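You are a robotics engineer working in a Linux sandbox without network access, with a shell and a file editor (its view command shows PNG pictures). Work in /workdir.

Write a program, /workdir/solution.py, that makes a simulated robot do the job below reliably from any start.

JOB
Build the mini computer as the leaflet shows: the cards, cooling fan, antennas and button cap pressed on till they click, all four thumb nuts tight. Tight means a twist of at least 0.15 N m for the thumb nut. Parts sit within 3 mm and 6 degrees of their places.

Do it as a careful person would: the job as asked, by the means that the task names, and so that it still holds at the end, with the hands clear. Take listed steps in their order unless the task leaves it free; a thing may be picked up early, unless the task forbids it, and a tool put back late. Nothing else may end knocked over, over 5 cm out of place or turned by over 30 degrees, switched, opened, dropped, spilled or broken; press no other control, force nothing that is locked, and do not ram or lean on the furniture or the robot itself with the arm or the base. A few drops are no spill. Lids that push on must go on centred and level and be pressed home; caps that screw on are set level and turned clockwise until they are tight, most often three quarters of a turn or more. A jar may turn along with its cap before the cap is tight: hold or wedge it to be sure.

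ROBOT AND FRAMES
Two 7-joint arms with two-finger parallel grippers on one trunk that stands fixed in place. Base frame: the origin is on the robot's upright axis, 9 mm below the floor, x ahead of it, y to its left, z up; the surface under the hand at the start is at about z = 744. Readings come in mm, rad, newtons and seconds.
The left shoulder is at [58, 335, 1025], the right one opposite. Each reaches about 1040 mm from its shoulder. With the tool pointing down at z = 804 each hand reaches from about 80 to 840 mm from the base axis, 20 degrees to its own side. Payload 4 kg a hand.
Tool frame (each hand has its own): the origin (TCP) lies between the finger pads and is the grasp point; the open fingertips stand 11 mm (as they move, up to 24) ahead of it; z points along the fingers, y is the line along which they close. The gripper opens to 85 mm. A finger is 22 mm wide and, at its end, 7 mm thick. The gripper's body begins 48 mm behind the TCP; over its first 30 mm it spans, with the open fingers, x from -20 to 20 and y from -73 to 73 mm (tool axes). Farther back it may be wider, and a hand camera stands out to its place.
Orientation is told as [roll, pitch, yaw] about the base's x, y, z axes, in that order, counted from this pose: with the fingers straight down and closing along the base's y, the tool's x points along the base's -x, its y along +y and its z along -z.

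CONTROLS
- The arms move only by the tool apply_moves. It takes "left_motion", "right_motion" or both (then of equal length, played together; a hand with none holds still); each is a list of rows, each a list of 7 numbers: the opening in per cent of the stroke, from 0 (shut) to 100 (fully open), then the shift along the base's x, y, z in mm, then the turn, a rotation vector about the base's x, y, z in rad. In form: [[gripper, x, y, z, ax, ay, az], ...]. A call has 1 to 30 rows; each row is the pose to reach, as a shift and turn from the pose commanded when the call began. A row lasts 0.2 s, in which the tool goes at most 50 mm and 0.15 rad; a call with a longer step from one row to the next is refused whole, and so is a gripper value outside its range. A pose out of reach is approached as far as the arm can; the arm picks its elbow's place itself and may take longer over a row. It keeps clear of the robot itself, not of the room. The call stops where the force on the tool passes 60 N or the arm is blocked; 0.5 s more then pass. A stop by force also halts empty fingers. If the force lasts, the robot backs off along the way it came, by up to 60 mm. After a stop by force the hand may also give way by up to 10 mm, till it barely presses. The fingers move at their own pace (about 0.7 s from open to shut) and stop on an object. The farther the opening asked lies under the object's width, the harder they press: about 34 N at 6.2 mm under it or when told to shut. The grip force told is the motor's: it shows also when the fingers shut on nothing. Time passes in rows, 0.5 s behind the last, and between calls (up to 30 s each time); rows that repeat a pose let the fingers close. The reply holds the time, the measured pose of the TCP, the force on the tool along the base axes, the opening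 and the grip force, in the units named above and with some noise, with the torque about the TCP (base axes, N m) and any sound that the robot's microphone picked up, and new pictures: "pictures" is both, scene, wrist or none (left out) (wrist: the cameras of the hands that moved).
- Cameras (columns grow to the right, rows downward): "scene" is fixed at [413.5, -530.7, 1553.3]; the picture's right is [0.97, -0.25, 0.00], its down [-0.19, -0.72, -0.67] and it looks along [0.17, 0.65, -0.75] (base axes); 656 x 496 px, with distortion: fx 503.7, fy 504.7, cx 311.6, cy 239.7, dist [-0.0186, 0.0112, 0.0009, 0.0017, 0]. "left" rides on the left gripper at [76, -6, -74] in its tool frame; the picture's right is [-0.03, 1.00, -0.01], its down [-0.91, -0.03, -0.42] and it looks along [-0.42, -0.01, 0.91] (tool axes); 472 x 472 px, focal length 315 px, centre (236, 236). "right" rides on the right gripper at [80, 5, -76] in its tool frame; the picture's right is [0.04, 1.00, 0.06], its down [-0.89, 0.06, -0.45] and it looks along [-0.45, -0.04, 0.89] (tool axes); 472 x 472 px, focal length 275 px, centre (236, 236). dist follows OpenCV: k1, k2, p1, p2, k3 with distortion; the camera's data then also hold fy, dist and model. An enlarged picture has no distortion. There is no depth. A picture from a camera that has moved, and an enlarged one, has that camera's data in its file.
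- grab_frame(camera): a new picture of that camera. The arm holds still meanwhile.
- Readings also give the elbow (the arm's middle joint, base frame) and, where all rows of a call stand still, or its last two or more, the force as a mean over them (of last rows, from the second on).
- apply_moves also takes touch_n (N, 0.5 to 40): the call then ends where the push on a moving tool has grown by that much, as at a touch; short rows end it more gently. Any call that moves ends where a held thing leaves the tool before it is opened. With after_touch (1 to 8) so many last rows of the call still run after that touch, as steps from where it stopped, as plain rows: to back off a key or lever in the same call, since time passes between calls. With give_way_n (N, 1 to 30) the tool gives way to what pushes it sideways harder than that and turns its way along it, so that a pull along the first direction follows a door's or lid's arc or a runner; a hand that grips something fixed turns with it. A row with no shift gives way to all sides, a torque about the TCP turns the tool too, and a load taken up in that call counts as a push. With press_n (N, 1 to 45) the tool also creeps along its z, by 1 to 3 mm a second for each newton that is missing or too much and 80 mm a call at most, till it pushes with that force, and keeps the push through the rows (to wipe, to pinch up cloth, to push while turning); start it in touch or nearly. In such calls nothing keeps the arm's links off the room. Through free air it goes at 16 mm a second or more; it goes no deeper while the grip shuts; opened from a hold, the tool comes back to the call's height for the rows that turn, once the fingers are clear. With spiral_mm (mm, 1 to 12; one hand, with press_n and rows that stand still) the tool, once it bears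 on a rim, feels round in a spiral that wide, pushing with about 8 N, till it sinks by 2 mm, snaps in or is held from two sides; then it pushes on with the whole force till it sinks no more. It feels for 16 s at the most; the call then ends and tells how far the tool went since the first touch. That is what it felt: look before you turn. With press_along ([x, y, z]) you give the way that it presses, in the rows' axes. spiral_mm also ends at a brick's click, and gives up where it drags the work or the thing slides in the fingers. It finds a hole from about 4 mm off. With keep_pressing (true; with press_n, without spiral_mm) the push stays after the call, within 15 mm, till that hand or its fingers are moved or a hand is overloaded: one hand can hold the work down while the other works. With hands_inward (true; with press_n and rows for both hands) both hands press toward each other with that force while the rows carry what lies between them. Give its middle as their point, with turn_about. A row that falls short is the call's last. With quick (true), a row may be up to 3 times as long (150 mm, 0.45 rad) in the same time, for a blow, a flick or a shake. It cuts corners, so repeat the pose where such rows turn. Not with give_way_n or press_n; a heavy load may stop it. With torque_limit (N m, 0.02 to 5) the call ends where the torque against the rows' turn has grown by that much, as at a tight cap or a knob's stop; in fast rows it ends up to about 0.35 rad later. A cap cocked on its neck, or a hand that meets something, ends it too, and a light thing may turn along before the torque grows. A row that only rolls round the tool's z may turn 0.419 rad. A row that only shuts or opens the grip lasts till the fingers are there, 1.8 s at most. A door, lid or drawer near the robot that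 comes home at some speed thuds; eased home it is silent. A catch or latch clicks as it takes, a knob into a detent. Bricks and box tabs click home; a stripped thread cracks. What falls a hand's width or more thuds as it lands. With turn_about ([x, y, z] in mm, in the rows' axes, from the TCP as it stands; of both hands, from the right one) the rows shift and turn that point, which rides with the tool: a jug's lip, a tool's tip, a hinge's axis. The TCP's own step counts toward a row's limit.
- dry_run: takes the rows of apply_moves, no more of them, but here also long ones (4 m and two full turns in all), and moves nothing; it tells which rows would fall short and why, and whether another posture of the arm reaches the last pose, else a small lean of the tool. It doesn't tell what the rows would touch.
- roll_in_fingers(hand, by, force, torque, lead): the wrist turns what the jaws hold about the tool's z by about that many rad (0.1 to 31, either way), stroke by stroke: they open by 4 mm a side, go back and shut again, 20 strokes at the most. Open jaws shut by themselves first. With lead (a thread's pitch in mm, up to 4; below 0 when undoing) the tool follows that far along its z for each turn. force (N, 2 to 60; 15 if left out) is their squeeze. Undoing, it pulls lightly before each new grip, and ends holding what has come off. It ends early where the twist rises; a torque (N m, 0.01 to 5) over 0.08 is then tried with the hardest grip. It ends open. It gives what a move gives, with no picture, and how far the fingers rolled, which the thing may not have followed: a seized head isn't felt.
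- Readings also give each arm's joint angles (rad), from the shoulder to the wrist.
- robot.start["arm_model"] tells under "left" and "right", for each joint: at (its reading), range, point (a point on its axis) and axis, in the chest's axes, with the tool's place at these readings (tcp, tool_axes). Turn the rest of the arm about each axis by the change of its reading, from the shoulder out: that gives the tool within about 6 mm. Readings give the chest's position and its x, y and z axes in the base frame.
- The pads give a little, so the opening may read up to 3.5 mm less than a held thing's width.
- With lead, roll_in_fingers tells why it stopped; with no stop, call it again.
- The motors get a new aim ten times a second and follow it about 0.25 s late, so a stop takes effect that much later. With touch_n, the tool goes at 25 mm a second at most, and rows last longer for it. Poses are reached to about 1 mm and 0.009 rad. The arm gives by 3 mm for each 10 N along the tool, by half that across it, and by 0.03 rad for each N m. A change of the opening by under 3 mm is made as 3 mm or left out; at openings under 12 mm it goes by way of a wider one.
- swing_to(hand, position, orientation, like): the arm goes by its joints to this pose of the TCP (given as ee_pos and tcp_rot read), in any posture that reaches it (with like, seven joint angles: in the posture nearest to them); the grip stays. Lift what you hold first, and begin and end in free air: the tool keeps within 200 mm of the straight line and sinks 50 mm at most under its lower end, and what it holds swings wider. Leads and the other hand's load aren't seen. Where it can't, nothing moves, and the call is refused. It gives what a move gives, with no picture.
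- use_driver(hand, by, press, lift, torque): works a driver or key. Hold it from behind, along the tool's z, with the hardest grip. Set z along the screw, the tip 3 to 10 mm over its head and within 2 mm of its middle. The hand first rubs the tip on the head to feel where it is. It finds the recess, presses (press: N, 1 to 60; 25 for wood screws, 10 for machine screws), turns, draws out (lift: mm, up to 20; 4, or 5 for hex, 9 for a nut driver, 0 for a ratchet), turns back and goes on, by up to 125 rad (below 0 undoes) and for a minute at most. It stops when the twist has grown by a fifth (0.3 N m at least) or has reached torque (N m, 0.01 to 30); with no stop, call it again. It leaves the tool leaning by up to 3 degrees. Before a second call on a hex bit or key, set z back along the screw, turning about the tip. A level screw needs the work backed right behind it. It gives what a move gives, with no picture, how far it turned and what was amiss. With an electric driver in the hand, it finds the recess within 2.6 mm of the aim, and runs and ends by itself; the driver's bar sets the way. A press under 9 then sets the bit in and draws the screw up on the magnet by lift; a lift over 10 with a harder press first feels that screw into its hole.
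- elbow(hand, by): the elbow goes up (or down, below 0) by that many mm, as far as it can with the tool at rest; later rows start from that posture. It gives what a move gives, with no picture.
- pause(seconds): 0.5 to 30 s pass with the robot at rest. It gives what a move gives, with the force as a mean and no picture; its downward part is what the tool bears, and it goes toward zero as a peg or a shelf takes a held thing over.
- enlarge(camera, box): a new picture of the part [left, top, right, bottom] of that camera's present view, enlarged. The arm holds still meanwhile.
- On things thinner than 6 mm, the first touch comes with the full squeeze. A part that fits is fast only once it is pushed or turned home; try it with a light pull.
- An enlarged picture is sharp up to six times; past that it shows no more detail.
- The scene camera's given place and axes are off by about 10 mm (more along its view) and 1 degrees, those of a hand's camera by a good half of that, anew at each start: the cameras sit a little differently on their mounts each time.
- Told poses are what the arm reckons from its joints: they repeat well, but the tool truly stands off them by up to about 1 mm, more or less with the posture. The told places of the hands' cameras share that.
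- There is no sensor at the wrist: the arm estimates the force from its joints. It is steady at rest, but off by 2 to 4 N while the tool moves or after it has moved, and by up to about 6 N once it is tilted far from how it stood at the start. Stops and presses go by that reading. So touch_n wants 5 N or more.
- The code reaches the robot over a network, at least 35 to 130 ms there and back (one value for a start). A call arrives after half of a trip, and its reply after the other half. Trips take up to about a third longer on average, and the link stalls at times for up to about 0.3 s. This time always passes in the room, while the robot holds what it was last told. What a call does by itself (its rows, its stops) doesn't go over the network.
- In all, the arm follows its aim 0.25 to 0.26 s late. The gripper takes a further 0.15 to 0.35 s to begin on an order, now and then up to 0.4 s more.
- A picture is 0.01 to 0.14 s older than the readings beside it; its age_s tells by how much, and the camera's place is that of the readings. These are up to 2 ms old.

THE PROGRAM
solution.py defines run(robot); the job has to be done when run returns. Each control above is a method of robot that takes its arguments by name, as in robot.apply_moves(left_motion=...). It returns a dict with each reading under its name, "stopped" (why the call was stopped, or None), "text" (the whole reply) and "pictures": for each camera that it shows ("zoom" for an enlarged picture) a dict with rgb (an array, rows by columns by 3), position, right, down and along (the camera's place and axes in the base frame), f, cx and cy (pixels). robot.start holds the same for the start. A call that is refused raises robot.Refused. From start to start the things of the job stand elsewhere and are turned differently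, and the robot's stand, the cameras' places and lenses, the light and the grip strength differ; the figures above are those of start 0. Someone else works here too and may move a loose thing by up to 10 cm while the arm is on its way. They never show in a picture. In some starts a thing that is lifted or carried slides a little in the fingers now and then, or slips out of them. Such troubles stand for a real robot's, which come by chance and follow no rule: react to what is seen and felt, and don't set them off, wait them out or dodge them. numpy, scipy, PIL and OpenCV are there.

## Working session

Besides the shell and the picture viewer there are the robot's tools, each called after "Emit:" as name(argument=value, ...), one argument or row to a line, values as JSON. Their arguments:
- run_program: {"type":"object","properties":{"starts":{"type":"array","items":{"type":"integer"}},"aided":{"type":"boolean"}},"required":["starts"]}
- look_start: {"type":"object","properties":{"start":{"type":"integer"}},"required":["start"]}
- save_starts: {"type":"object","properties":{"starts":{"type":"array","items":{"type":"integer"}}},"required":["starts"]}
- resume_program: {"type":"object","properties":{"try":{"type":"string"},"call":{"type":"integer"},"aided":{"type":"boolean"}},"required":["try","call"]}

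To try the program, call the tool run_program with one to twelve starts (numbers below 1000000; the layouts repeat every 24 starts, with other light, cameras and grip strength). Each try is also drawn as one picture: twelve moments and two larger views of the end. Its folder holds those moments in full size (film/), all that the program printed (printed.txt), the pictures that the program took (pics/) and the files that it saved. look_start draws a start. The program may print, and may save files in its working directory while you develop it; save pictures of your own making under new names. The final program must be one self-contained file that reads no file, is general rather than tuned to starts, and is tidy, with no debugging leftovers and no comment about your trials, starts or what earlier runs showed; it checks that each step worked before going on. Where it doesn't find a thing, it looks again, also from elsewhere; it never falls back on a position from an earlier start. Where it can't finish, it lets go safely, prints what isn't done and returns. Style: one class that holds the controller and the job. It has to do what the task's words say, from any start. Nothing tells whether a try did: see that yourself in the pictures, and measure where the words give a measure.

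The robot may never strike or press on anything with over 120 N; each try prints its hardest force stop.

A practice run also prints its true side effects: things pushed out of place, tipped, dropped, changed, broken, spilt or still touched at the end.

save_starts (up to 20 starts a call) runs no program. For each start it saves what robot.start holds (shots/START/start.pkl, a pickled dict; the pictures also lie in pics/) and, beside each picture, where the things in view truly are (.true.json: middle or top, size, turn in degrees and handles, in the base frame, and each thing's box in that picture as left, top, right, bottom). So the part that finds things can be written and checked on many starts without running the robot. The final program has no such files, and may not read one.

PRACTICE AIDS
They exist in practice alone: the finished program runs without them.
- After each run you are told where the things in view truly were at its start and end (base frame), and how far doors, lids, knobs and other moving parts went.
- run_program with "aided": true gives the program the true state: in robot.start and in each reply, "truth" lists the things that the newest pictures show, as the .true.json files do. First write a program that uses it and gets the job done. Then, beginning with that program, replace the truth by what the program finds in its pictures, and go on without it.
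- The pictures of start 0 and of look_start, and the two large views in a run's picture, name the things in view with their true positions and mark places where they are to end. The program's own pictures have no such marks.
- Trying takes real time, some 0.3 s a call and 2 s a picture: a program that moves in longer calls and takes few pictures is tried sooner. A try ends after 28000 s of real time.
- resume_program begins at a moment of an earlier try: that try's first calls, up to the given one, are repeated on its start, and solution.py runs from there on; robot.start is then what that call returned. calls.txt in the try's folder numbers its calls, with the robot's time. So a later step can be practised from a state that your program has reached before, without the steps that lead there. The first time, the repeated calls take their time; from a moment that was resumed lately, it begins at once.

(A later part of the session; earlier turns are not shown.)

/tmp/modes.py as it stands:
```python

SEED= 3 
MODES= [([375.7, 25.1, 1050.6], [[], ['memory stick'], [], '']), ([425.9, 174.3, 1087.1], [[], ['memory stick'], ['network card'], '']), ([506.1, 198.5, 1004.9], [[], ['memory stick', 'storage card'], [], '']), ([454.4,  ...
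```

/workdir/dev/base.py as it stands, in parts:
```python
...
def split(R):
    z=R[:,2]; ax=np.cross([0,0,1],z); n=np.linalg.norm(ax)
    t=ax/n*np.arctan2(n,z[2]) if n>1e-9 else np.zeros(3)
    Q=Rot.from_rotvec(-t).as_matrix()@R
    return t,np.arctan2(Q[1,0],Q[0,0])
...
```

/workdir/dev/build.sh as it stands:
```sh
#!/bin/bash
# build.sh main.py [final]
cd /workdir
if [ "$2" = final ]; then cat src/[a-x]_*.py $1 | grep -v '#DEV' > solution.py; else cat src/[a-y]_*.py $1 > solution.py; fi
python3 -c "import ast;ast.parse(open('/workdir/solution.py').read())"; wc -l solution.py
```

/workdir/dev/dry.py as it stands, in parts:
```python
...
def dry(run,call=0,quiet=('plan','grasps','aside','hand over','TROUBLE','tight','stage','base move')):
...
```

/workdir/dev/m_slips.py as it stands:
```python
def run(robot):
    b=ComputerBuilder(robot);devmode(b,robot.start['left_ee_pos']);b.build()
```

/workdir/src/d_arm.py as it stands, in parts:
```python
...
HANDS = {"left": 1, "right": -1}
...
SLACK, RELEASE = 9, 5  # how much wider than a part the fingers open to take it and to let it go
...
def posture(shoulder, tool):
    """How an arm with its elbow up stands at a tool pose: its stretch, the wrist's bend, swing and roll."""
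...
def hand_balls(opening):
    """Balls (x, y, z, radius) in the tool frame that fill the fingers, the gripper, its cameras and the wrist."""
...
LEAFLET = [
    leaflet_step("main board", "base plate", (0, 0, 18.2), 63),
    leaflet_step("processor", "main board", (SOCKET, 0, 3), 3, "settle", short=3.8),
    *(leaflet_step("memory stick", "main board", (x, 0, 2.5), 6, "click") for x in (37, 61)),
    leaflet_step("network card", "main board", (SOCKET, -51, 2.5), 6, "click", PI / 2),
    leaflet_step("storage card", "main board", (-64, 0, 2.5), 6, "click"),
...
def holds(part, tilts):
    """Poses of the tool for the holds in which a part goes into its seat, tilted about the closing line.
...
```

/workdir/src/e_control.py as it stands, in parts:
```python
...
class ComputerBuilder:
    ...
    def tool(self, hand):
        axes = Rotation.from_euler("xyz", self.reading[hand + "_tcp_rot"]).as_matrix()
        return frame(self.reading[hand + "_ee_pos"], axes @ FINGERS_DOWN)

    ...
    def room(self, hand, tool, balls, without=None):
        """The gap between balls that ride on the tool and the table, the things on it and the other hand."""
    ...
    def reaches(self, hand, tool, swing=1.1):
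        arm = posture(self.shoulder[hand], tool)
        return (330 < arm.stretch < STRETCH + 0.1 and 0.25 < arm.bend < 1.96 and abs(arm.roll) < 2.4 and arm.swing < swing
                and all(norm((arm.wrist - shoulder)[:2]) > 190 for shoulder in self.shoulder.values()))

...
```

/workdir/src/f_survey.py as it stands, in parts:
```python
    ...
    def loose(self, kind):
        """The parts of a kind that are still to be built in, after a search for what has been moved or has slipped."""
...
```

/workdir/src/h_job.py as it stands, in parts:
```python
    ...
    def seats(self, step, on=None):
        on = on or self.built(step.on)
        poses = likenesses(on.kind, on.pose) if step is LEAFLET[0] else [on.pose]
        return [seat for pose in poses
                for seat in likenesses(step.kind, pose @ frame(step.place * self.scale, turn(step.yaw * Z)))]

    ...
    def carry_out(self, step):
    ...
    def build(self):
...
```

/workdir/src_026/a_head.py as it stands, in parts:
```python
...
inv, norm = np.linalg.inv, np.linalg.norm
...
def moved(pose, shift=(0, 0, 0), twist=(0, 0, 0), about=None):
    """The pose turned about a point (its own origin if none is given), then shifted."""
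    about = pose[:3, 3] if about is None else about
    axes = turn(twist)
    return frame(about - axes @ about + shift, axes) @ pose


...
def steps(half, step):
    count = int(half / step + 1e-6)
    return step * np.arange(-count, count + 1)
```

```bash
cd /workdir/dev && grep -n "plan\|base move\|=====\|aside" ../runs/025_start14/log.txt | head -22 | cut -c1-150; cat > t.py <<'EOF'
from dry import *
run='025_start14'
b=dry(run,0,('grasps',));b.done=0
for s in LEAFLET[:3]: b.carry_out(s)
step=LEAFLET[3];p=b.loose(step.kind)[0]
for way,h in product(holds(p,steps(.6,.15)),HANDS):
    t=way.tool;balls=hand_balls(way.width+SLACK)
    def info(t,balls):
        a=posture(b.shoulder[h],t);a2=posture(b.shoulder[h],moved(t,30*Z))
        return f'{b.reaches(h,t):d}{b.reaches(h,moved(t,30*Z)):d} {a.stretch:.0f} {a.bend:.2f} {a.roll:.2f} {a.swing:.2f} {a2.swing:.2f} r{b.room(h,t,balls,p):.0f} {b.room(h,moved(t,150*Z),balls):.0f}'
    if b.reaches(h,t): print(h,round(way.cost,2),info(t,balls),*[' | '+info(moved(s@inv(p.pose)@t,1.5*Z),hand_balls(way.width+RELEASE)) for s in b.seats(step)])
EOF
python3 t.py | cut -c1-170; sed -n '/026_start10/,$p' /tmp/b.txt | head -3
```

```text
15:[50 v21] ===== base
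17:[57 v23] ===== main board
18:[57 v23] plan left 2 0.11 [363.74 200.14 729.44] -3.09 [0. 0. 0.] 20.78
28:[80 v30] ===== processor
29:[80 v30] plan right 2 0.3 [ 654.19 -289.42  744.91] 2.69 [-0.06 -0.14  0.  ] 32.87
41:[107 v38] ===== memory stick
42:[107 v38] plan right 2 0.4 [ 710.55 -152.6   737.18] -3.01 [ 0.02 -0.15  0.  ] 4.64
53:[128 v43] ===== memory stick
54:[128 v43] plan right 2 0.92 [ 705.2  -116.74  737.18] -2.99 [ 0.02 -0.15  0.  ] 4.64
66:[149 v48] ===== network card
67:[149 v48] plan right 2 0.42 [ 635.91 -162.63  737.18] -1.43 [ 0.15  0.02 -0.  ] 4.64
82:[172 v53] ===== storage card
83:[172 v53] plan left 2 1.94 [ 715.95 -187.24  737.18] -2.99 [ 0.09 -0.59  0.  ] 4.64
112:[196 v58] ===== heat sink
113:[196 v58] plan left 2 0.08 [566.49 563.77 729.44] 3.14 [0. 0. 0.] 48.33
141:[221 v66] ===== cooling fan
142:[221 v66] plan left 2 0.07 [599.44 315.75 729.44] 2.33 [0. 0. 0.] 48.14
169:[243 v72] ===== spacer
170:[243 v72] plan right 2 0.14 [ 528.99 -165.88  729.44] -2.62 [0. 0. 0.] 13.53
201:[269 v81] ===== spacer
202:[269 v81] plan left 2 0.21 [ 513.58 -110.96  729.44] 2.36 [-0.11 -0.11  0.  ] 13.53
235:[297 v90] ===== spacer
left 1.08 11 695 0.92 1.87 0.62 0.60 r9 40  | 00 798 2.19 0.22 0.12 0.13 r2 40  | 00 444 0.20 -0.85 2.01 1.64 r2 40
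left 0.61 11 720 1.12 2.10 0.39 0.38 r9 40  | 00 758 2.07 0.22 0.09 0.10 r2 40  | 00 485 0.24 -2.31 0.57 0.45 r2 40
right 0.07 10 729 1.64 0.13 0.02 0.02 r8 40  | 00 777 1.62 -1.90 0.14 0.14 r2 40  | 00 812 1.72 1.16 0.14 0.14 r2 40
right 0.0 11 681 1.21 0.14 0.00 0.00 r8 40  | 00 794 1.66 -1.95 0.00 0.00 r2 40  | 00 794 1.66 1.20 0.00 0.00 r2 40
right 0.07 11 633 0.89 0.17 0.03 0.03 r8 40  | 00 812 1.72 -1.99 0.14 0.14 r2 40  | 00 777 1.62 1.24 0.14 0.14 r2 40
right 0.27 11 586 0.59 0.23 0.09 0.08 r9 40  | 00 832 1.78 -2.01 0.27 0.27 r2 40  | 00 763 1.57 1.30 0.29 0.29 r2 40
left 0.61 11 720 1.12 -1.04 0.39 0.38 r9 40  | 00 758 2.07 -2.93 0.09 0.10 r2 40  | 01 485 0.24 0.83 0.57 0.45 r2 40
right 0.61 11 541 0.31 0.40 0.26 0.21 r9 40  | 00 853 1.84 -2.03 0.40 0.40 r2 40  | 00 752 1.54 1.36 0.44 0.44 r2 40
left 1.08 11 695 0.92 -1.27 0.62 0.60 r9 40  | 00 798 2.19 -2.92 0.12 0.13 r2 40  | 00 444 0.20 2.29 2.01 1.64 r2 40
```

```bash
cd /workdir/dev && A="026_start17 026_start18 026_start19 026_start20"; B="026_start21 026_start22 026_start23 $(ls -d ../runs/02*_start5 | tail -1 | xargs basename)"; (timeout 570 python3 -u dry.py $A > /tmp/a.txt 2>&1 &  timeout 570 python3 -u dry.py $B > /tmp/b.txt 2>&1; wait); cat /tmp/a.txt /tmp/b.txt | grep -v "is built" | cut -c1-150 | head -40; cat slips.sh
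```

```text
   base move [-60.  20.   0.] [-0.    0.   -0.26] right 0.1
   grasps 5
   aside [380.   40.  729.9] [0. 0. 1.] 1.05 [-0.39  0.22  0.  ]
026_start17 36.140007734298706
   grasps 3
   aside [ 380.   -240.    727.12] [0. 0. 1.] 1.83 [-0.43 -0.12  0.  ]
026_start18 27.759158611297607
026_start19 24.317820072174072
Traceback (most recent call last):
  File "/workdir/dev/dry.py", line 33, in <module>
    b=dry(run,0,('grasps','aside','hand over','TROUBLE','tight','stage','base move'));b.done=0;b.last=99;t0=time.time();b.build();print(run,time.time(
                                                                                                                        ~~~~~~~^^
  File "/tmp/all_10460.py", line 1922, in build
    self.insist(self.carry_out, step)
    ~~~~~~~~~~~^^^^^^^^^^^^^^^^^^^^^^
  File "/tmp/all_10460.py", line 1910, in insist
    return action(*arguments)
  File "/tmp/all_10460.py", line 1882, in carry_out
    self.tighten(part)
    ~~~~~~~~~~~~^^^^^^
  File "/tmp/all_10460.py", line 1790, in tighten
    self.dismiss_helper()
    ~~~~~~~~~~~~~~~~~~~^^
  File "/tmp/all_10460.py", line 1803, in dismiss_helper
    self.park(hand)
    ~~~~~~~~~^^^^^^
  File "/tmp/all_10460.py", line 998, in park
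    self.call("swing_to", hand=hand, position=list(self.reading[hand + "_ee_pos"]),
    ~~~~~~~~~^^^^^^^^^^^^^^^^^^^^^^^^^^^^^^^^^^^^^^^^^^^^^^^^^^^^^^^^^^^^^^^^^^^^^^
  File "/tmp/all_10460.py", line 869, in call
    reply = getattr(self.robot, control)(**arguments)
            ~~~~~~~^^^^^^^^^^^^^^^^^^^^^
AttributeError: 'Kin2' object has no attribute 'swing_to'
   base move [-80.  -0.   0.] [ 0.   -0.   -0.79] right 0.1
026_start21 31.454399347305298
026_start22 27.50703454017639
   base move [-60.  40.   0.] [-0.    0.   -0.52] left 0.08
   grasps 1
#!/bin/bash
# slips.sh "{start:'early,mid,late[,full]'}" [seed]
cd /workdir; python3 - "$1" ${2:-0} > /tmp/modes.py <<'P'
import sys,pickle
K=dict(m='memory stick',s='storage card',n='network card',p='processor',h='heat sink',f='cooling fan',r='spacer',u='thumb nut',a='antenna',c='button cap',b='main board',t='top plate')
def mode(v):
    v=(v.split(',')+['']*4)[:4];return [[K[c] for c in w] for w in v[:3]]+[v[3]]
print('\nSEED=',sys.argv[2],'\nMODES=',[(list(map(float,pickle.load(open(f'shots/{s}/start.pkl','rb'))['left_ee_pos'])),mode(v)) for s,v in eval(sys.argv[1]).items()])
P
cat /tmp/modes.py dev/m_dev.py dev/m_slips.py > /tmp/main.py; dev/build.sh /tmp/main.py
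```

```bash
cd /workdir/dev && tail -5 /tmp/b.txt; cat > t.py <<'EOF'
from dry import *
run='026_start20'
b=dry(run,0,('tight','stage','brace'));b.done=0;L=[]
def tr(c,a,r):
    h='left' if 'left_motion' in a or a.get('hand')=='left' else 'right';L.append(f"{c[:5]} {h} {np.round(r[h+'_ee_pos'])} {np.round(r[h+'_joint angles'],2)} {np.round(r[h+'_elbow'])} {np.round(posture(b.shoulder[h],b.tool(h)).elbow)}")
b.trace=tr
try: b.build()
except AttributeError: print('\n'.join([l for l in L if l.split()[1]==L[-1].split()[1]][-14:]));print(b.rest)
EOF
python3 t.py | cut -c1-170 | head -30
```

```text
    b=state(run,call);b.robot=Kin2(int(run.split('start')[1]));b.robot.b=b;b.reading=b.robot.r;b.taking=None;b.resumed=1
  File "/workdir/dev/state.py", line 5, in state
    b=ComputerBuilder(Fake(int(run.split('start')[1])));f=sorted(glob.glob(f'/workdir/runs/{run}/state_*.pkl'));f=[x for x in f if int(x[-8:-4])<=call][-1] if call else f[0]
                                                                                                                                                                         ~^^^
IndexError: list index out of range
   brace right 36.4 [613.16  40.6  790.39] (np.float64(1.2534173049238384), array([-0.76,  0.25,  0.  ]))
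   brace right 21.07 [475.58 -18.96 790.39] (np.float64(3.1377228771696872), array([-0.002, -0.62 ,  0.   ]))
   brace left 20.88 [472.9   33.41 790.39] (np.float64(-3.1135127965455363), array([ 0.017, -0.62 ,  0.   ]))
apply right [563. -41. 852.] [ 0.8   0.85  0.55  1.28 -0.45  1.13  0.1 ] [ 287. -106. 1299.] [ 325. -180. 1312.]
apply right [616. -41. 840.] [ 0.71  0.97  0.54  1.06 -0.47  1.22  0.1 ] [ 330. -108. 1260.] [ 360. -176. 1272.]
apply right [616. -41. 832.] [ 0.71  0.98  0.54  1.07 -0.47  1.21  0.11] [ 331. -107. 1256.] [ 362. -175. 1269.]
apply right [616. -41. 820.] [ 0.71  0.99  0.53  1.08 -0.48  1.18  0.11] [ 334. -105. 1252.] [ 365. -174. 1264.]
apply right [616. -41. 820.] [ 0.71  0.99  0.53  1.08 -0.48  1.18  0.11] [ 334. -105. 1252.] [ 365. -174. 1264.]
apply right [616. -41. 851.] [ 0.71  0.96  0.54  1.05 -0.46  1.25  0.1 ] [ 328. -110. 1264.] [ 358. -177. 1276.]
apply right [616. -41. 851.] [ 0.71  0.96  0.54  1.05 -0.46  1.25  0.1 ] [ 328. -110. 1264.] [ 358. -177. 1276.]
apply right [467.  33. 830.] [ 1.56  0.83  0.86  1.95 -0.46  0.21 -0.56] [  70.  -16. 1304.] [ 201. -110. 1351.]
elbow right [467.  33. 830.] [ 1.54  0.81  0.82  1.95 -0.27  0.19 -0.73] [  77.  -21. 1311.] [ 201. -110. 1351.]
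apply right [467.  33. 802.] [ 1.51  0.87  0.77  1.96 -0.29  0.13 -0.74] [  88.   -8. 1294.] [ 211.  -93. 1334.]
apply right [467.  33. 802.] [ 1.51  0.87  0.77  1.96 -0.29  0.13 -0.74] [  88.   -8. 1294.] [ 211.  -93. 1334.]
apply right [444.  33. 834.] [ 1.62  0.8   0.86  1.99 -0.28  0.2  -0.76] [  54.  -25. 1314.] [ 186. -111. 1358.]
apply right [ 350. -560. 1040.] [ 1.48 -0.32  1.91  1.72  0.31  1.32 -0.14] [  63. -458. 1426.] [ 112. -376. 1440.]
elbow right [ 350. -560. 1040.] [ 1.88 -0.18  2.51  1.72  0.11  1.28  0.1 ] [  98. -395. 1439.] [ 112. -376. 1440.]
{'left': array([[   0.977,    0.213,    0.   ,  380.001],
       [   0.213,   -0.977,    0.   ,  428.569],
       [   0.   ,    0.   ,   -1.   , 1040.   ],
       [   0.   ,    0.   ,    0.   ,    1.   ]]), 'right': array([[   0.878,   -0.479,    0.   ,  350.   ],
       [  -0.479,   -0.878,    0.   , -560.   ],
       [   0.   ,    0.   ,   -1.   , 1040.   ],
       [   0.   ,    0.   ,    0.   ,    1.   ]])}
```

```bash
cd /workdir && dev/slips.sh "{3:'mr,pa,n',4:'su,mc,f',8:'na,sr,p',10:'pc,mu,r',14:'r,fa,c,full',15:'mh,nu,a',16:'sf,pr,m',18:'nu,sa,c',20:'pa,mf,s',22:'mc,nh,u',5:'r,a,u,full',13:'pt,sb,h'}" 3 && python3 -m py_compile solution.py && tail -c 600 solution.py
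```

```text
2005 solution.py
(b,part)
    def insist(self,action,*a):
        try: return ins(b,action,*a)
        except RuntimeError:
            if not a or a[0].kind in (*PLATES,'heat sink'): raise
            b.log('GIVE UP',a[0].kind);print('GIVE UP',a[0].kind);skip.append(a[0]);b.recover()
            if b.holder(): b.put_aside(b.holder())
    C.check_hold,C.move,C.insist=check,move,insist
    C.to_do=lambda self:[s for s in td(b) if not any(s is k for k in skip)]
    if 'full' not in flags: C.call,C.look_at_seat=call,look
def run(robot):
    b=ComputerBuilder(robot);devmode(b,robot.start['left_ee_pos']);b.build()
```

Emit:
run_program(
  starts=[3,4,5,8,10,13,14,15,16,18,20,22],
  aided=true,
)

```text
start 3: the program ran to its end; ended at 1793 s after 869 calls; force stops 0; side effects: none; picture: runs/027_start3/film.png
truly, at the start (base frame, mm): base plate middle [686.0, 83.0, 766.0], turned 86.0 degrees; main board middle [483.0, 261.0, 738.0], turned -149.0 degrees; processor middle [680.0, -303.0, 746.0], turned 108.0 degrees; heat sink middle [780.0, 484.0, 741.0], turned 53.0 degrees; top plate middle [850.0, 297.0, 737.0], turned 2.0 degrees; spacer middle [676.0, -207.0, 757.0], turned -66.0 degrees; spacer middle [872.0, -258.0, 750.0], turned 121.0 degrees; spacer middle [546.0, -65.0, 750.0], turned -107.0 degrees; spacer middle [410.0, -138.0, 750.0], turned 100.0 degrees; memory stick middle [709.0, -129.0, 750.0], turned -76.0 degrees; memory stick middle [717.0, -163.0, 750.0], turned -76.0 degrees; storage card middle [725.0, -196.0, 750.0], turned -76.0 degrees; network card middle [647.0, -180.0, 750.0], turned -76.0 degrees; cooling fan middle [558.0, -383.0, 734.0], turned 156.0 degrees; thumb nut middle [436.0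, -207.0, 734.0], turned 52.0 degrees; thumb nut middle [670.0, 322.0, 734.0], turned -127.0 degrees
truly, at the end (base frame, mm): base plate middle [624.0, 83.0, 766.0], turned 69.0 degrees; main board middle [623.0, 83.0, 755.0], turned 69.0 degrees; top plate middle [624.0, 83.0, 799.0], turned 69.0 degrees; spacer middle [651.0, -1.0, 769.0], turned -52.0 degrees; spacer middle [701.0, 128.0, 769.0], turned 130.0 degrees; spacer middle [548.0, 38.0, 769.0], turned -97.0 degrees; storage card middle [602.0, 27.0, 762.0], turned -111.0 degrees; thumb nut middle [548.0, 38.0, 803.0], turned 5.0 degrees; thumb nut middle [651.0, -1.0, 803.0], turned 155.0 degrees; thumb nut middle [597.0, 168.0, 803.0], turned 70.0 degrees; thumb nut middle [700.0, 128.0, 803.0], turned -159.0 degrees; antenna middle [586.0, 132.0, 831.0], turned -117.0 degrees; antenna middle [563.0, 71.0, 831.0], turned 47.0 degrees; button cap middle [663.0, 108.0, 799.0], turned 5.0 degrees; purple patch lead middle [443.0, -653.0, 732.0]; purple plug middle [535.0, -653.0, 735.0], turned -104.0 degrees
Setback: stopped in row 8 (left hand): the held thing left the tool; the commanded pose is now the measured one.
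Setback: dropped.
Setback: the memory stick has slipped out.
Setback: the fingers missed the memory stick.
Setback: the network card has slipped out.
Setback: the spacer has slipped out.
Setback: the top plate isn't where it was.
Setback: dropped.
The computer is built.

start 4: the program ran to its end; ended at 1791 s after 871 calls; force stops 0; side effects: none; picture: runs/027_start4/film.png
truly, at the start (base frame, mm): base plate middle [573.0, 159.0, 770.0], turned 178.0 degrees; main board middle [815.0, 324.0, 739.0], turned 86.0 degrees; processor middle [631.0, -238.0, 748.0], turned 129.0 degrees; heat sink middle [581.0, 353.0, 742.0], turned 80.0 degrees; top plate middle [370.0, 260.0, 739.0], turned -78.0 degrees; spacer middle [491.0, -24.0, 753.0], turned -148.0 degrees; spacer middle [669.0, -387.0, 753.0], turned -37.0 degrees; spacer middle [456.0, -162.0, 753.0], turned -143.0 degrees; spacer middle [899.0, -259.0, 753.0], turned 15.0 degrees; memory stick middle [656.0, -49.0, 753.0], turned -74.0 degrees; memory stick middle [666.0, -85.0, 753.0], turned -74.0 degrees; storage card middle [677.0, -121.0, 753.0], turned -74.0 degrees; network card middle [591.0, -106.0, 753.0], turned -74.0 degrees; cooling fan middle [735.0, 525.0, 735.0], turned 22.0 degrees; thumb nut middle [503.0, 12.0, 735.0], turned -3.0 degrees; thumb nut middle [732.0, 35.0, 735.0], turned 90.0 degrees
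truly, at the end (base frame, mm): base plate middle [571.0, 155.0, 770.0], turned 178.0 degrees; main board middle [571.0, 155.0, 758.0], turned -2.0 degrees; heat sink middle [559.0, 155.0, 769.0], turned 88.0 degrees; top plate middle [570.0, 154.0, 805.0], turned -2.0 degrees; spacer middle [648.0, 212.0, 773.0], turned -151.0 degrees; spacer middle [494.0, 99.0, 773.0], turned -38.0 degrees; spacer middle [498.0, 218.0, 773.0], turned -146.0 degrees; spacer middle [643.0, 93.0, 773.0], turned -15.0 degrees; memory stick middle [632.0, 153.0, 765.0], turned -2.0 degrees; memory stick middle [608.0, 154.0, 765.0], turned -2.0 degrees; storage card middle [506.0, 157.0, 765.0], turned -2.0 degrees; network card middle [557.0, 104.0, 765.0], turned 178.0 degrees; thumb nut middle [647.0, 212.0, 812.0], turned -55.0 degrees; thumb nut middle [643.0, 93.0, 812.0], turned 30.0 degrees; thumb nut middle [494.0, 99.0, 812.0], turned 168.0 degrees; thumb nut middle [498.0, 217.0, 812.0], turned 143.0 degrees
Setback: stopped in row 19 (right hand): the held thing left the tool; the commanded pose is now the measured one.
Setback: dropped.
Setback: the storage card has slipped out.
Setback: the cooling fan has slipped out.
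Setback: the thumb nut has slipped out.
Setback: dropped.
Setback: stopped in row 23 (left hand): the held thing left the tool; the commanded pose is now the measured one.
The computer is built.

start 5: the program ran to its end; ended at 2418 s after 767 calls; force stops 0; side effects: none; picture: runs/027_start5/film.png
truly, at the start (base frame, mm): base plate middle [634.0, -45.0, 769.0], turned -85.0 degrees; main board middle [809.0, 206.0, 740.0], turned -1.0 degrees; processor middle [660.0, -405.0, 748.0], turned 82.0 degrees; heat sink middle [714.0, 394.0, 743.0], turned 143.0 degrees; top plate middle [609.0, 158.0, 739.0], turned 43.0 degrees; spacer middle [329.0, -270.0, 752.0], turned -65.0 degrees; spacer middle [480.0, -365.0, 752.0], turned -131.0 degrees; spacer middle [762.0, -143.0, 752.0], turned -95.0 degrees; spacer middle [365.0, -379.0, 752.0], turned -100.0 degrees; memory stick middle [754.0, -254.0, 753.0], turned -99.0 degrees; memory stick middle [748.0, -288.0, 753.0], turned -99.0 degrees; storage card middle [742.0, -323.0, 753.0], turned -99.0 degrees; network card middle [675.0, -276.0, 753.0], turned -99.0 degrees; cooling fan middle [655.0, 303.0, 736.0], turned 27.0 degrees; thumb nut middle [526.0, -145.0, 736.0], turned -129.0 degrees; thumb nut middle [605.0, -381.0, 736.0], turned -106.0 degrees
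truly, at the end (base frame, mm): base plate middle [635.0, -44.0, 769.0], turned -84.0 degrees; main board middle [634.0, -44.0, 757.0], turned -84.0 degrees; top plate middle [635.0, -45.0, 802.0], turned -84.0 degrees; spacer middle [698.0, -109.0, 771.0], turned -147.0 degrees; spacer middle [585.0, -121.0, 771.0], turned -123.0 degrees; spacer middle [572.0, 20.0, 771.0], turned -93.0 degrees; memory stick middle [640.0, -102.0, 764.0], turned -84.0 degrees; network card middle [585.0, -38.0, 764.0], turned -84.0 degrees; thumb nut middle [697.0, -109.0, 802.0], turned 51.0 degrees; thumb nut middle [572.0, 20.0, 802.0], turned -170.0 degrees; thumb nut middle [585.0, -120.0, 802.0], turned 78.0 degrees; thumb nut middle [684.0, 31.0, 802.0], turned 119.0 degrees; antenna middle [685.0, -6.0, 834.0], turned 115.0 degrees; antenna middle [691.0, -73.0, 834.0], turned -146.0 degrees; button cap middle [610.0, -86.0, 802.0], turned -21.0 degrees; purple plug middle [401.0, -679.0, 737.0], turned -106.0 degrees
Setback: the spacer has slipped out.
Setback: the thumb nut has slipped out.
Setback: dropped.
The computer is built.

start 8: the program ran to its end; ended at 5238 s after 2282 calls; force stops 1, the hardest at 60 N; side effects: none; picture: runs/027_start8/film.png
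truly, at the start (base frame, mm): base plate middle [694.0, 4.0, 769.0], turned 163.0 degrees; main board middle [896.0, 322.0, 741.0], turned 97.0 degrees; processor middle [689.0, -296.0, 749.0], turned -91.0 degrees; heat sink middle [715.0, 413.0, 744.0], turned -125.0 degrees; top plate middle [701.0, 239.0, 741.0], turned 73.0 degrees; spacer middle [886.0, -288.0, 753.0], turned 13.0 degrees; spacer middle [705.0, -234.0, 761.0], turned 115.0 degrees; spacer middle [463.0, -279.0, 753.0], turned 174.0 degrees; spacer middle [630.0, -297.0, 753.0], turned -29.0 degrees; memory stick middle [752.0, -139.0, 754.0], turned -90.0 degrees; memory stick middle [752.0, -173.0, 754.0], turned 90.0 degrees; storage card middle [753.0, -208.0, 754.0], turned -90.0 degrees; network card middle [681.0, -173.0, 754.0], turned -90.0 degrees; cooling fan middle [910.0, -355.0, 737.0], turned -67.0 degrees; thumb nut middle [577.0, -155.0, 737.0], turned 159.0 degrees; thumb nut middle [544.0, 275.0, 737.0], turned -8.0 degrees
truly, at the end (base frame, mm): base plate middle [624.0, -4.0, 769.0], turned 90.0 degrees; main board middle [623.0, -4.0, 758.0], turned 90.0 degrees; top plate middle [623.0, -4.0, 802.0], turned 90.0 degrees; spacer middle [679.0, -72.0, 772.0], turned 123.0 degrees; spacer middle [570.0, 65.0, 772.0], turned 160.0 degrees; spacer middle [570.0, -72.0, 772.0], turned -29.0 degrees; storage card middle [623.0, -63.0, 765.0], turned 90.0 degrees; thumb nut middle [678.0, -72.0, 807.0], turned 103.0 degrees; thumb nut middle [569.0, 65.0, 807.0], turned -67.0 degrees; thumb nut middle [569.0, -72.0, 807.0], turned 96.0 degrees; thumb nut middle [678.0, 65.0, 807.0], turned 31.0 degrees; antenna middle [571.0, -37.0, 833.0], turned -36.0 degrees; antenna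 middle [598.0, -248.0, 744.0], turned 163.0 degrees; button cap middle [651.0, 33.0, 802.0], turned -62.0 degrees; purple patch lead middle [495.0, -662.0, 735.0]
Setback: the processor has slipped out.
Setback: neither hand can take the processor.
Setback: the processor can't be found.
Setback: neither hand can take the processor.
Setback: the fingers met something beside the processor.
Setback: the fingers met something beside the processor.
Setback: neither hand can take the processor.
Setback: neither hand can take the processor.
Setback: the processor isn't where it was.
Setback: the fingers met something beside the processor.
Setback: the fingertips found nothing to press on.
Setback: the fingertips found nothing to press on.
GIVE UP processor
Setback: the fingers missed the network card.
Setback: the fingers missed the network card.
Setback: the fingers missed the network card.
Setback: no hand gets the network card to its seat.
Setback: the fingers missed the network card.
Setback: no hand gets the network card to its seat.
Setback: the fingers missed the network card.
Setback: the fingers missed the network card.
Setback: the fingers missed the network card.
Setback: the fingers missed the network card.
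Setback: no hand gets the network card to its seat.
Setback: the fingers missed the network card.
GIVE UP network card
Setback: dropped.
Setback: dropped.
Setback: the antenna has slipped out.
Setback: the fingers met something beside the antenna.
Setback: the fingers met something beside the antenna.
Setback: the fingers met something beside the antenna.
Setback: neither hand can take the antenna.
Setback: the fingers met something beside the antenna.
Setback: the fingers met something beside the antenna.
Setback: the fingers met something beside the antenna.
Setback: neither hand can take the antenna.
Setback: the antenna isn't where it was.
Setback: the antenna isn't where it was.
Setback: the fingers met something beside the antenna.
Setback: the fingers met something beside the antenna.
GIVE UP antenna
The computer is built.

start 10: the program ran to its end; ended at 1709 s after 870 calls; force stops 0; side effects: none; picture: runs/027_start10/film.png
truly, at the start (base frame, mm): base plate middle [613.0, -71.0, 777.0], turned 18.0 degrees; main board middle [401.0, 46.0, 748.0], turned -42.0 degrees; processor middle [598.0, -358.0, 756.0], turned -112.0 degrees; heat sink middle [719.0, 273.0, 751.0], turned 150.0 degrees; top plate middle [860.0, 208.0, 747.0], turned -82.0 degrees; spacer middle [779.0, -429.0, 760.0], turned 155.0 degrees; spacer middle [591.0, -296.0, 768.0], turned -93.0 degrees; spacer middle [772.0, -132.0, 760.0], turned -29.0 degrees; spacer middle [531.0, -405.0, 760.0], turned -26.0 degrees; memory stick middle [698.0, -215.0, 761.0], turned -102.0 degrees; memory stick middle [691.0, -250.0, 761.0], turned -102.0 degrees; storage card middle [684.0, -285.0, 761.0], turned -102.0 degrees; network card middle [618.0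, -235.0, 761.0], turned -102.0 degrees; cooling fan middle [674.0, 171.0, 744.0], turned -95.0 degrees; thumb nut middle [475.0, 341.0, 744.0], turned -153.0 degrees; thumb nut middle [805.0, -164.0, 744.0], turned -168.0 degrees
truly, at the end (base frame, mm): base plate middle [616.0, -70.0, 777.0], turned 17.0 degrees; main board middle [615.0, -69.0, 765.0], turned 17.0 degrees; top plate middle [615.0, -70.0, 811.0], turned 17.0 degrees; spacer middle [531.0, -36.0, 779.0], turned 171.0 degrees; spacer middle [564.0, -145.0, 779.0], turned -41.0 degrees; storage card middle [556.0, -87.0, 772.0], turned -163.0 degrees; thumb nut middle [667.0, 6.0, 817.0], turned 132.0 degrees; thumb nut middle [531.0, -36.0, 817.0], turned 149.0 degrees; thumb nut middle [564.0, -145.0, 817.0], turned 73.0 degrees; antenna middle [632.0, -9.0, 843.0], turned -49.0 degrees; button cap middle [661.0, -87.0, 811.0], turned -144.0 degrees; purple patch lead middle [373.0, -705.0, 741.0]; purple plug middle [458.0, -704.0, 744.0], turned -104.0 degrees; purple plug middle [440.0, -751.0, 744.0], turned -104.0 degrees
Setback: the processor has slipped out.
Setback: dropped.
Setback: the spacer has slipped out.
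Setback: dropped.
Setback: the fingers missed the thumb nut.
Setback: the thumb nut isn't where it was.
Setback: the button cap has slipped out.
The computer is built.

start 13: the program ran to its end; ended at 2021 s after 954 calls; force stops 0; side effects: none; picture: runs/027_start13/film.png
truly, at the start (base frame, mm): base plate middle [581.0, -137.0, 766.0], turned 153.0 degrees; main board middle [875.0, 35.0, 738.0], turned -81.0 degrees; processor middle [652.0, -498.0, 746.0], turned 54.0 degrees; heat sink middle [673.0, 274.0, 741.0], turned -76.0 degrees; top plate middle [611.0, 73.0, 738.0], turned 167.0 degrees; spacer middle [599.0, -333.0, 750.0], turned -174.0 degrees; spacer middle [680.0, -411.0, 758.0], turned -80.0 degrees; spacer middle [779.0, -272.0, 750.0], turned -140.0 degrees; spacer middle [777.0, -171.0, 750.0], turned -99.0 degrees; memory stick middle [738.0, -350.0, 751.0], turned -98.0 degrees; memory stick middle [734.0, -383.0, 751.0], turned 82.0 degrees; storage card middle [729.0, -418.0, 751.0], turned -98.0 degrees; network card middle [663.0, -374.0, 751.0], turned -98.0 degrees; cooling fan middle [483.0, -526.0, 734.0], turned -14.0 degrees; thumb nut middle [519.0, 278.0, 734.0], turned -134.0 degrees; thumb nut middle [648.0, -600.0, 734.0], turned -126.0 degrees
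truly, at the end (base frame, mm): base plate middle [535.0, -110.0, 766.0], turned 127.0 degrees; main board middle [535.0, -111.0, 755.0], turned 127.0 degrees; top plate middle [534.0, -110.0, 799.0], turned 127.0 degrees; spacer middle [539.0, -22.0, 769.0], turned -91.0 degrees; memory stick middle [633.0, -246.0, 731.0], turned -123.0 degrees; thumb nut middle [451.0, -88.0, 804.0], turned 177.0 degrees; thumb nut middle [532.0, -198.0, 804.0], turned -177.0 degrees; thumb nut middle [620.0, -133.0, 804.0], turned 4.0 degrees; thumb nut middle [538.0, -23.0, 804.0], turned -32.0 degrees; antenna middle [473.0, -115.0, 830.0], turned -164.0 degrees; antenna middle [512.0, -167.0, 830.0], turned -45.0 degrees; button cap middle [535.0, -64.0, 799.0], turned 151.0 degrees; purple patch lead middle [405.0, -772.0, 732.0]
Setback: stopped in row 5 (right hand): the held thing left the tool; the commanded pose is now the measured one.
Setback: dropped.
Setback: the processor has slipped out.
Setback: stopped in row 14 (right hand): the held thing left the tool; the commanded pose is now the measured one.
Setback: the fingers missed the memory stick.
Setback: the fingers missed the memory stick.
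Setback: the fingers missed the memory stick.
Setback: the fingertips found nothing to press on.
Setback: the fingertips found nothing to press on.
Setback: the fingertips found nothing to press on.
Setback: the fingertips found nothing to press on.
Setback: the fingertips found nothing to press on.
Setback: the fingertips found nothing to press on.
Setback: the fingertips found nothing to press on.
Setback: the fingertips found nothing to press on.
GIVE UP memory stick
Setback: the computer isn't where it was.
Setback: dropped.
Setback: the heat sink has slipped out.
Setback: the heat sink lies badly in the fingers.
Setback: the top plate has slipped out.
The computer is built.

start 14: the program ran to its end; ended at 3151 s after 1058 calls; force stops 0; side effects: none; picture: runs/027_start14/film.png
truly, at the start (base frame, mm): base plate middle [632.0, 125.0, 768.0], turned 32.0 degrees; main board middle [365.0, 200.0, 738.0], turned -177.0 degrees; processor middle [655.0, -289.0, 747.0], turned -115.0 degrees; heat sink middle [567.0, 563.0, 741.0], turned -90.0 degrees; top plate middle [744.0, 332.0, 738.0], turned -76.0 degrees; spacer middle [514.0, -111.0, 751.0], turned -125.0 degrees; spacer middle [661.0, -206.0, 759.0], turned -163.0 degrees; spacer middle [530.0, -166.0, 751.0], turned -7.0 degrees; spacer middle [666.0, -345.0, 759.0], turned -153.0 degrees; memory stick middle [705.0, -116.0, 751.0], turned -81.0 degrees; memory stick middle [711.0, -152.0, 751.0], turned -81.0 degrees; storage card middle [716.0, -187.0, 751.0], turned -81.0 degrees; network card middle [637.0, -163.0, 751.0], turned -81.0 degrees; cooling fan middle [601.0, 315.0, 734.0], turned -136.0 degrees; thumb nut middle [493.0, -163.0, 734.0], turned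 -19.0 degrees; thumb nut middle [800.0, 51.0, 734.0], turned -131.0 degrees
truly, at the end (base frame, mm): 
Setback: dropped.
Setback: the cooling fan doesn't go into its seat.
Setback: the cooling fan doesn't go into its seat.
Setback: the cooling fan doesn't go into its seat.
Setback: the cooling fan doesn't go into its seat.
Setback: the cooling fan doesn't go into its seat.
Setback: the cooling fan doesn't go into its seat.
Setback: the cooling fan doesn't go into its seat.
Setback: the cooling fan doesn't go into its seat.
Setback: the cooling fan doesn't go into its seat.
Setback: the cooling fan doesn't go into its seat.
Setback: the cooling fan doesn't go into its seat.
GIVE UP cooling fan
Setback: the spacer has slipped out.
Setback: the button cap has slipped out.
Setback: dropped.
The computer is built.

start 15: the program ran to its end; ended at 7238 s after 2349 calls; force stops 0; side effects: none; picture: runs/027_start15/film.png
truly, at the start (base frame, mm): base plate middle [532.0, -148.0, 781.0], turned -21.0 degrees; main board middle [834.0, 130.0, 752.0], turned 75.0 degrees; processor middle [579.0, -451.0, 760.0], turned 75.0 degrees; heat sink middle [515.0, 348.0, 755.0], turned -46.0 degrees; top plate middle [541.0, 98.0, 751.0], turned 12.0 degrees; spacer middle [772.0, -236.0, 764.0], turned 151.0 degrees; spacer middle [701.0, -135.0, 764.0], turned 173.0 degrees; spacer middle [763.0, -600.0, 764.0], turned -24.0 degrees; spacer middle [452.0, -309.0, 764.0], turned 134.0 degrees; memory stick middle [691.0, -306.0, 765.0], turned -104.0 degrees; memory stick middle [682.0, -341.0, 765.0], turned -104.0 degrees; storage card middle [674.0, -376.0, 765.0], turned -104.0 degrees; network card middle [609.0, -323.0, 765.0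], turned -104.0 degrees; cooling fan middle [693.0, -616.0, 748.0], turned -131.0 degrees; thumb nut middle [758.0, 20.0, 748.0], turned -75.0 degrees; thumb nut middle [441.0, -362.0, 748.0], turned -23.0 degrees
truly, at the end (base frame, mm): base plate middle [653.0, -28.0, 781.0], turned -86.0 degrees; main board middle [612.0, -31.0, 798.0], turned 87.0 degrees; processor middle [612.0, -40.0, 789.0], turned -3.0 degrees; heat sink middle [380.0, 240.0, 755.0], turned -105.0 degrees; top plate middle [538.0, 116.0, 751.0], turned 13.0 degrees; spacer middle [773.0, -236.0, 764.0], turned 150.0 degrees; spacer middle [701.0, -135.0, 764.0], turned 173.0 degrees; spacer middle [763.0, -600.0, 764.0], turned -24.0 degrees; spacer middle [452.0, -309.0, 764.0], turned 134.0 degrees; memory stick middle [613.0, -2.0, 821.0], turned -93.0 degrees; memory stick middle [383.0, -86.0, 765.0], turned 26.0 degrees; storage card middle [432.0, -102.0, 765.0], turned -87.0 degrees; cooling fan middle [693.0, -616.0, 748.0], turned -131.0 degrees; thumb nut middle [758.0, 20.0, 748.0], turned -75.0 degrees; thumb nut middle [441.0, -362.0, 748.0], turned -23.0 degrees; thumb nut middle [446.0, -446.0, 748.0], turned -176.0 degrees
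Setback: the memory stick has slipped out.
Setback: the fingers missed the memory stick.
Setback: the fingers missed the memory stick.
Setback: the fingers missed the memory stick.
Setback: neither hand can take the memory stick.
Setback: the fingers met something beside the memory stick.
Setback: the computer isn't where it was.
Setback: the memory stick doesn't go into its seat.
Setback: the memory stick doesn't go into its seat.
Setback: the memory stick doesn't go into its seat.
Setback: the memory stick doesn't go into its seat.
Setback: the memory stick doesn't go into its seat.
Setback: the memory stick doesn't go into its seat.
GIVE UP memory stick
Setback: neither hand can take the network card.
Setback: the fingers met something beside the network card.
Setback: dropped.
Setback: the network card isn't where it was.
Setback: the network card can't be found.
Setback: the network card can't be found.
Setback: the network card can't be found.
Setback: the network card can't be found.
Setback: the network card can't be found.
Setback: the network card can't be found.
Setback: the network card can't be found.
Setback: the network card can't be found.
GIVE UP network card
Setback: the storage card isn't where it was.
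Setback: the storage card can't be found.
Setback: the storage card can't be found.
Setback: the storage card can't be found.
Setback: the storage card can't be found.
Setback: the storage card can't be found.
Setback: the storage card can't be found.
Setback: the storage card can't be found.
Setback: the storage card can't be found.
Setback: the storage card can't be found.
Setback: the storage card can't be found.
Setback: the storage card can't be found.
GIVE UP storage card
Setback: the heat sink has slipped out.
Setback: the computer can't be made out.
Setback: the computer can't be made out.
Setback: the computer can't be made out.
Setback: the computer can't be made out.
Setback: the computer can't be made out.
Setback: the computer can't be made out.
Setback: the computer can't be made out.
Setback: the computer can't be made out.
Setback: the computer can't be made out.
Setback: the computer can't be made out.
Setback: the computer can't be made out.
Stopped: 12 attempts have failed.
Not done: heat sink, cooling fan, spacer, spacer, spacer, spacer, top plate, thumb nut, thumb nut, thumb nut, thumb nut, button cap, antenna, antenna.

start 16: the program ran to its end; ended at 1686 s after 828 calls; force stops 0; side effects: none; picture: runs/027_start16/film.png
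truly, at the start (base frame, mm): base plate middle [464.0, 11.0, 778.0], turned -29.0 degrees; main board middle [612.0, 268.0, 746.0], turned -93.0 degrees; processor middle [629.0, -377.0, 755.0], turned 95.0 degrees; heat sink middle [732.0, 410.0, 749.0], turned -120.0 degrees; top plate middle [826.0, 224.0, 746.0], turned 5.0 degrees; spacer middle [785.0, 85.0, 760.0], turned -141.0 degrees; spacer middle [715.0, 6.0, 760.0], turned -2.0 degrees; spacer middle [542.0, -183.0, 760.0], turned -94.0 degrees; spacer middle [510.0, -387.0, 760.0], turned 147.0 degrees; memory stick middle [707.0, -199.0, 760.0], turned -89.0 degrees; memory stick middle [707.0, -237.0, 760.0], turned -89.0 degrees; storage card middle [708.0, -275.0, 760.0], turned -89.0 degrees; network card middle [627.0, -238.0, 760.0], turned -89.0 degrees; cooling fan middle [475.0, 223.0, 742.0], turned -134.0 degrees; thumb nut middle [666.0, -8.0, 742.0], turned 31.0 degrees; thumb nut middle [663.0, -63.0, 742.0], turned -29.0 degrees
truly, at the end (base frame, mm): base plate middle [466.0, 7.0, 778.0], turned -29.0 degrees; main board middle [465.0, 7.0, 765.0], turned -29.0 degrees; top plate middle [466.0, 7.0, 814.0], turned -29.0 degrees; spacer middle [369.0, -9.0, 780.0], turned -137.0 degrees; spacer middle [428.0, 98.0, 780.0], turned -2.0 degrees; spacer middle [504.0, -83.0, 780.0], turned -77.0 degrees; spacer middle [562.0, 25.0, 780.0], turned 149.0 degrees; network card middle [429.0, -33.0, 773.0], turned 152.0 degrees; thumb nut middle [503.0, -83.0, 819.0], turned -25.0 degrees; thumb nut middle [428.0, 97.0, 819.0], turned -88.0 degrees; thumb nut middle [562.0, 24.0, 819.0], turned -140.0 degrees; thumb nut middle [369.0, -10.0, 819.0], turned -65.0 degrees; antenna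 middle [525.0, 40.0, 849.0], turned 152.0 degrees; antenna middle [462.0, 75.0, 849.0], turned -161.0 degrees; button cap middle [487.0, -40.0, 814.0], turned -6.0 degrees; purple patch lead middle [389.0, -682.0, 739.0]
Setback: the fingers met something beside the main board.
Setback: the main board isn't where it was.
Setback: dropped.
Setback: the memory stick has slipped out.
Setback: the storage card has slipped out.
Setback: the cooling fan has slipped out.
Setback: dropped.
The computer is built.

start 18: the program ran to its end; ended at 1790 s after 901 calls; force stops 0; side effects: none; picture: runs/027_start18/film.png
truly, at the start (base frame, mm): base plate middle [498.0, 68.0, 766.0], turned 164.0 degrees; main board middle [875.0, 337.0, 737.0], turned -17.0 degrees; processor middle [650.0, -285.0, 745.0], turned 72.0 degrees; heat sink middle [546.0, 476.0, 739.0], turned 142.0 degrees; top plate middle [663.0, 332.0, 736.0], turned -10.0 degrees; spacer middle [637.0, -370.0, 749.0], turned 23.0 degrees; spacer middle [898.0, -310.0, 749.0], turned 137.0 degrees; spacer middle [531.0, -89.0, 749.0], turned 177.0 degrees; spacer middle [715.0, -6.0, 749.0], turned 21.0 degrees; memory stick middle [753.0, -140.0, 749.0], turned -101.0 degrees; memory stick middle [746.0, -175.0, 749.0], turned -101.0 degrees; storage card middle [740.0, -209.0, 749.0], turned -101.0 degrees; network card middle [674.0, -160.0, 749.0], turned -101.0 degrees; cooling fan middle [593.0, -98.0, 733.0], turned -9.0 degrees; thumb nut middle [795.0, -33.0, 733.0], turned -58.0 degrees; thumb nut middle [650.0, 435.0, 733.0], turned -155.0 degrees
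truly, at the end (base frame, mm): base plate middle [495.0, 67.0, 766.0], turned 164.0 degrees; main board middle [494.0, 67.0, 754.0], turned 164.0 degrees; top plate middle [494.0, 67.0, 799.0], turned 164.0 degrees; spacer middle [412.0, 33.0, 768.0], turned -168.0 degrees; thumb nut middle [442.0, 141.0, 804.0], turned -133.0 degrees; thumb nut middle [579.0, 103.0, 804.0], turned 162.0 degrees; thumb nut middle [412.0, 32.0, 804.0], turned 26.0 degrees; thumb nut middle [548.0, -6.0, 804.0], turned -131.0 degrees; antenna middle [447.0, 25.0, 832.0], turned -167.0 degrees; antenna middle [512.0, 7.0, 832.0], turned 125.0 degrees; button cap middle [465.0, 105.0, 799.0], turned 64.0 degrees; purple patch lead middle [471.0, -631.0, 730.0]; purple plug middle [523.0, -689.0, 733.0], turned -120.0 degrees; purple plug middle [553.0, -658.0, 733.0], turned -122.0 degrees; yellow patch lead middle [651.0, -663.0, 730.0]
Setback: the network card has slipped out.
Setback: dropped.
Setback: stopped in row 13 (right hand): the held thing left the tool; the commanded pose is now the measured one.
Setback: the thumb nut has slipped out.
Setback: stopped in row 5 (right hand): the held thing left the tool; the commanded pose is now the measured one.
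Setback: the button cap has slipped out.
Setback: dropped.
The computer is built.

start 20: the program ran to its end; ended at 1829 s after 913 calls; force stops 0; side effects: none; picture: runs/027_start20/film.png
truly, at the start (base frame, mm): base plate middle [544.0, 11.0, 764.0], turned -177.0 degrees; main board middle [504.0, 315.0, 735.0], turned -169.0 degrees; processor middle [715.0, -246.0, 743.0], turned 89.0 degrees; heat sink middle [676.0, 216.0, 738.0], turned -9.0 degrees; top plate middle [857.0, 400.0, 735.0], turned 97.0 degrees; spacer middle [714.0, -178.0, 755.0], turned -165.0 degrees; spacer middle [537.0, -99.0, 747.0], turned 147.0 degrees; spacer middle [500.0, -116.0, 747.0], turned -30.0 degrees; spacer middle [659.0, -263.0, 747.0], turned -130.0 degrees; memory stick middle [804.0, -102.0, 748.0], turned -97.0 degrees; memory stick middle [800.0, -137.0, 748.0], turned -97.0 degrees; storage card middle [795.0, -171.0, 748.0], turned -97.0 degrees; network card middle [728.0, -127.0, 748.0], turned -97.0 degrees; cooling fan middle [506.0, 497.0, 731.0], turned 0.0 degrees; thumb nut middle [559.0, 125.0, 731.0], turned -73.0 degrees; thumb nut middle [616.0, -142.0, 731.0], turned 110.0 degrees
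truly, at the end (base frame, mm): base plate middle [533.0, -1.0, 764.0], turned -179.0 degrees; top plate middle [532.0, -2.0, 797.0], turned -179.0 degrees; thumb nut middle [462.0, 52.0, 801.0], turned -79.0 degrees; antenna middle [566.0, -54.0, 828.0], turned -122.0 degrees; antenna middle [501.0, -55.0, 828.0], turned -96.0 degrees; button cap middle [494.0, 25.0, 797.0], turned 136.0 degrees; purple patch lead middle [613.0, -591.0, 729.0]
Setback: the processor has slipped out.
Setback: dropped.
Setback: the storage card has slipped out.
Setback: the fingers met something beside the storage card.
Setback: the fingers met something beside the storage card.
Setback: the fingers met something beside the storage card.
Setback: the fingers met something beside the storage card.
Setback: the fingers met something beside the storage card.
Setback: dropped.
Setback: the antenna has slipped out.
The computer is built.

start 22: the program ran to its end; ended at 2543 s after 1164 calls; force stops 0; side effects: none; picture: runs/027_start22/film.png
truly, at the start (base frame, mm): base plate middle [605.0, 17.0, 764.0], turned -99.0 degrees; main board middle [354.0, 173.0, 735.0], turned 21.0 degrees; processor middle [572.0, -366.0, 743.0], turned -76.0 degrees; heat sink middle [456.0, 17.0, 738.0], turned 89.0 degrees; top plate middle [844.0, 286.0, 735.0], turned 99.0 degrees; spacer middle [741.0, -204.0, 748.0], turned 25.0 degrees; spacer middle [427.0, -249.0, 748.0], turned 35.0 degrees; spacer middle [654.0, -154.0, 748.0], turned -1.0 degrees; spacer middle [616.0, -309.0, 755.0], turned -155.0 degrees; memory stick middle [645.0, -210.0, 748.0], turned -89.0 degrees; memory stick middle [646.0, -245.0, 748.0], turned -89.0 degrees; storage card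 middle [646.0, -279.0, 748.0], turned -89.0 degrees; network card middle [573.0, -245.0, 748.0], turned -89.0 degrees; cooling fan middle [657.0, 284.0, 732.0], turned 47.0 degrees; thumb nut middle [448.0, -140.0, 732.0], turned -170.0 degrees; thumb nut middle [447.0, -67.0, 732.0], turned -62.0 degrees
truly, at the end (base frame, mm): base plate middle [593.0, 23.0, 764.0], turned -98.0 degrees; top plate middle [592.0, 22.0, 797.0], turned 82.0 degrees; thumb nut middle [548.0, 99.0, 801.0], turned 124.0 degrees; thumb nut middle [658.0, 84.0, 801.0], turned -126.0 degrees; thumb nut middle [529.0, -39.0, 801.0], turned 74.0 degrees; thumb nut middle [639.0, -54.0, 801.0], turned 132.0 degrees; antenna middle [545.0, 62.0, 829.0], turned 147.0 degrees; antenna middle [536.0, -3.0, 829.0], turned -11.0 degrees; button cap middle [380.0, 60.0, 732.0], turned 117.0 degrees; purple patch lead middle [441.0, -727.0, 729.0]
Setback: the memory stick has slipped out.
Setback: dropped.
Setback: dropped.
Setback: the fingers missed the thumb nut.
Setback: the thumb nut isn't where it was.
Setback: the thumb nut has slipped out.
Setback: the fingers met something beside the thumb nut.
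Setback: stopped in row 13 (left hand): the held thing left the tool; the commanded pose is now the measured one.
Setback: the thumb nut doesn't go into its seat.
Setback: the button cap has slipped out.
Setback: the button cap doesn't go into its seat.
Setback: the button cap doesn't go into its seat.
Setback: the button cap doesn't go into its seat.
Setback: the button cap doesn't go into its seat.
Setback: the button cap doesn't go into its seat.
Setback: the button cap doesn't go into its seat.
Setback: stopped in row 12 (left hand): the held thing left the tool; the commanded pose is now the measured one.
Setback: the button cap doesn't go into its seat.
Setback: the button cap doesn't go into its seat.
Setback: the button cap doesn't go into its seat.
Setback: the button cap doesn't go into its seat.
GIVE UP button cap
The computer is built.
```

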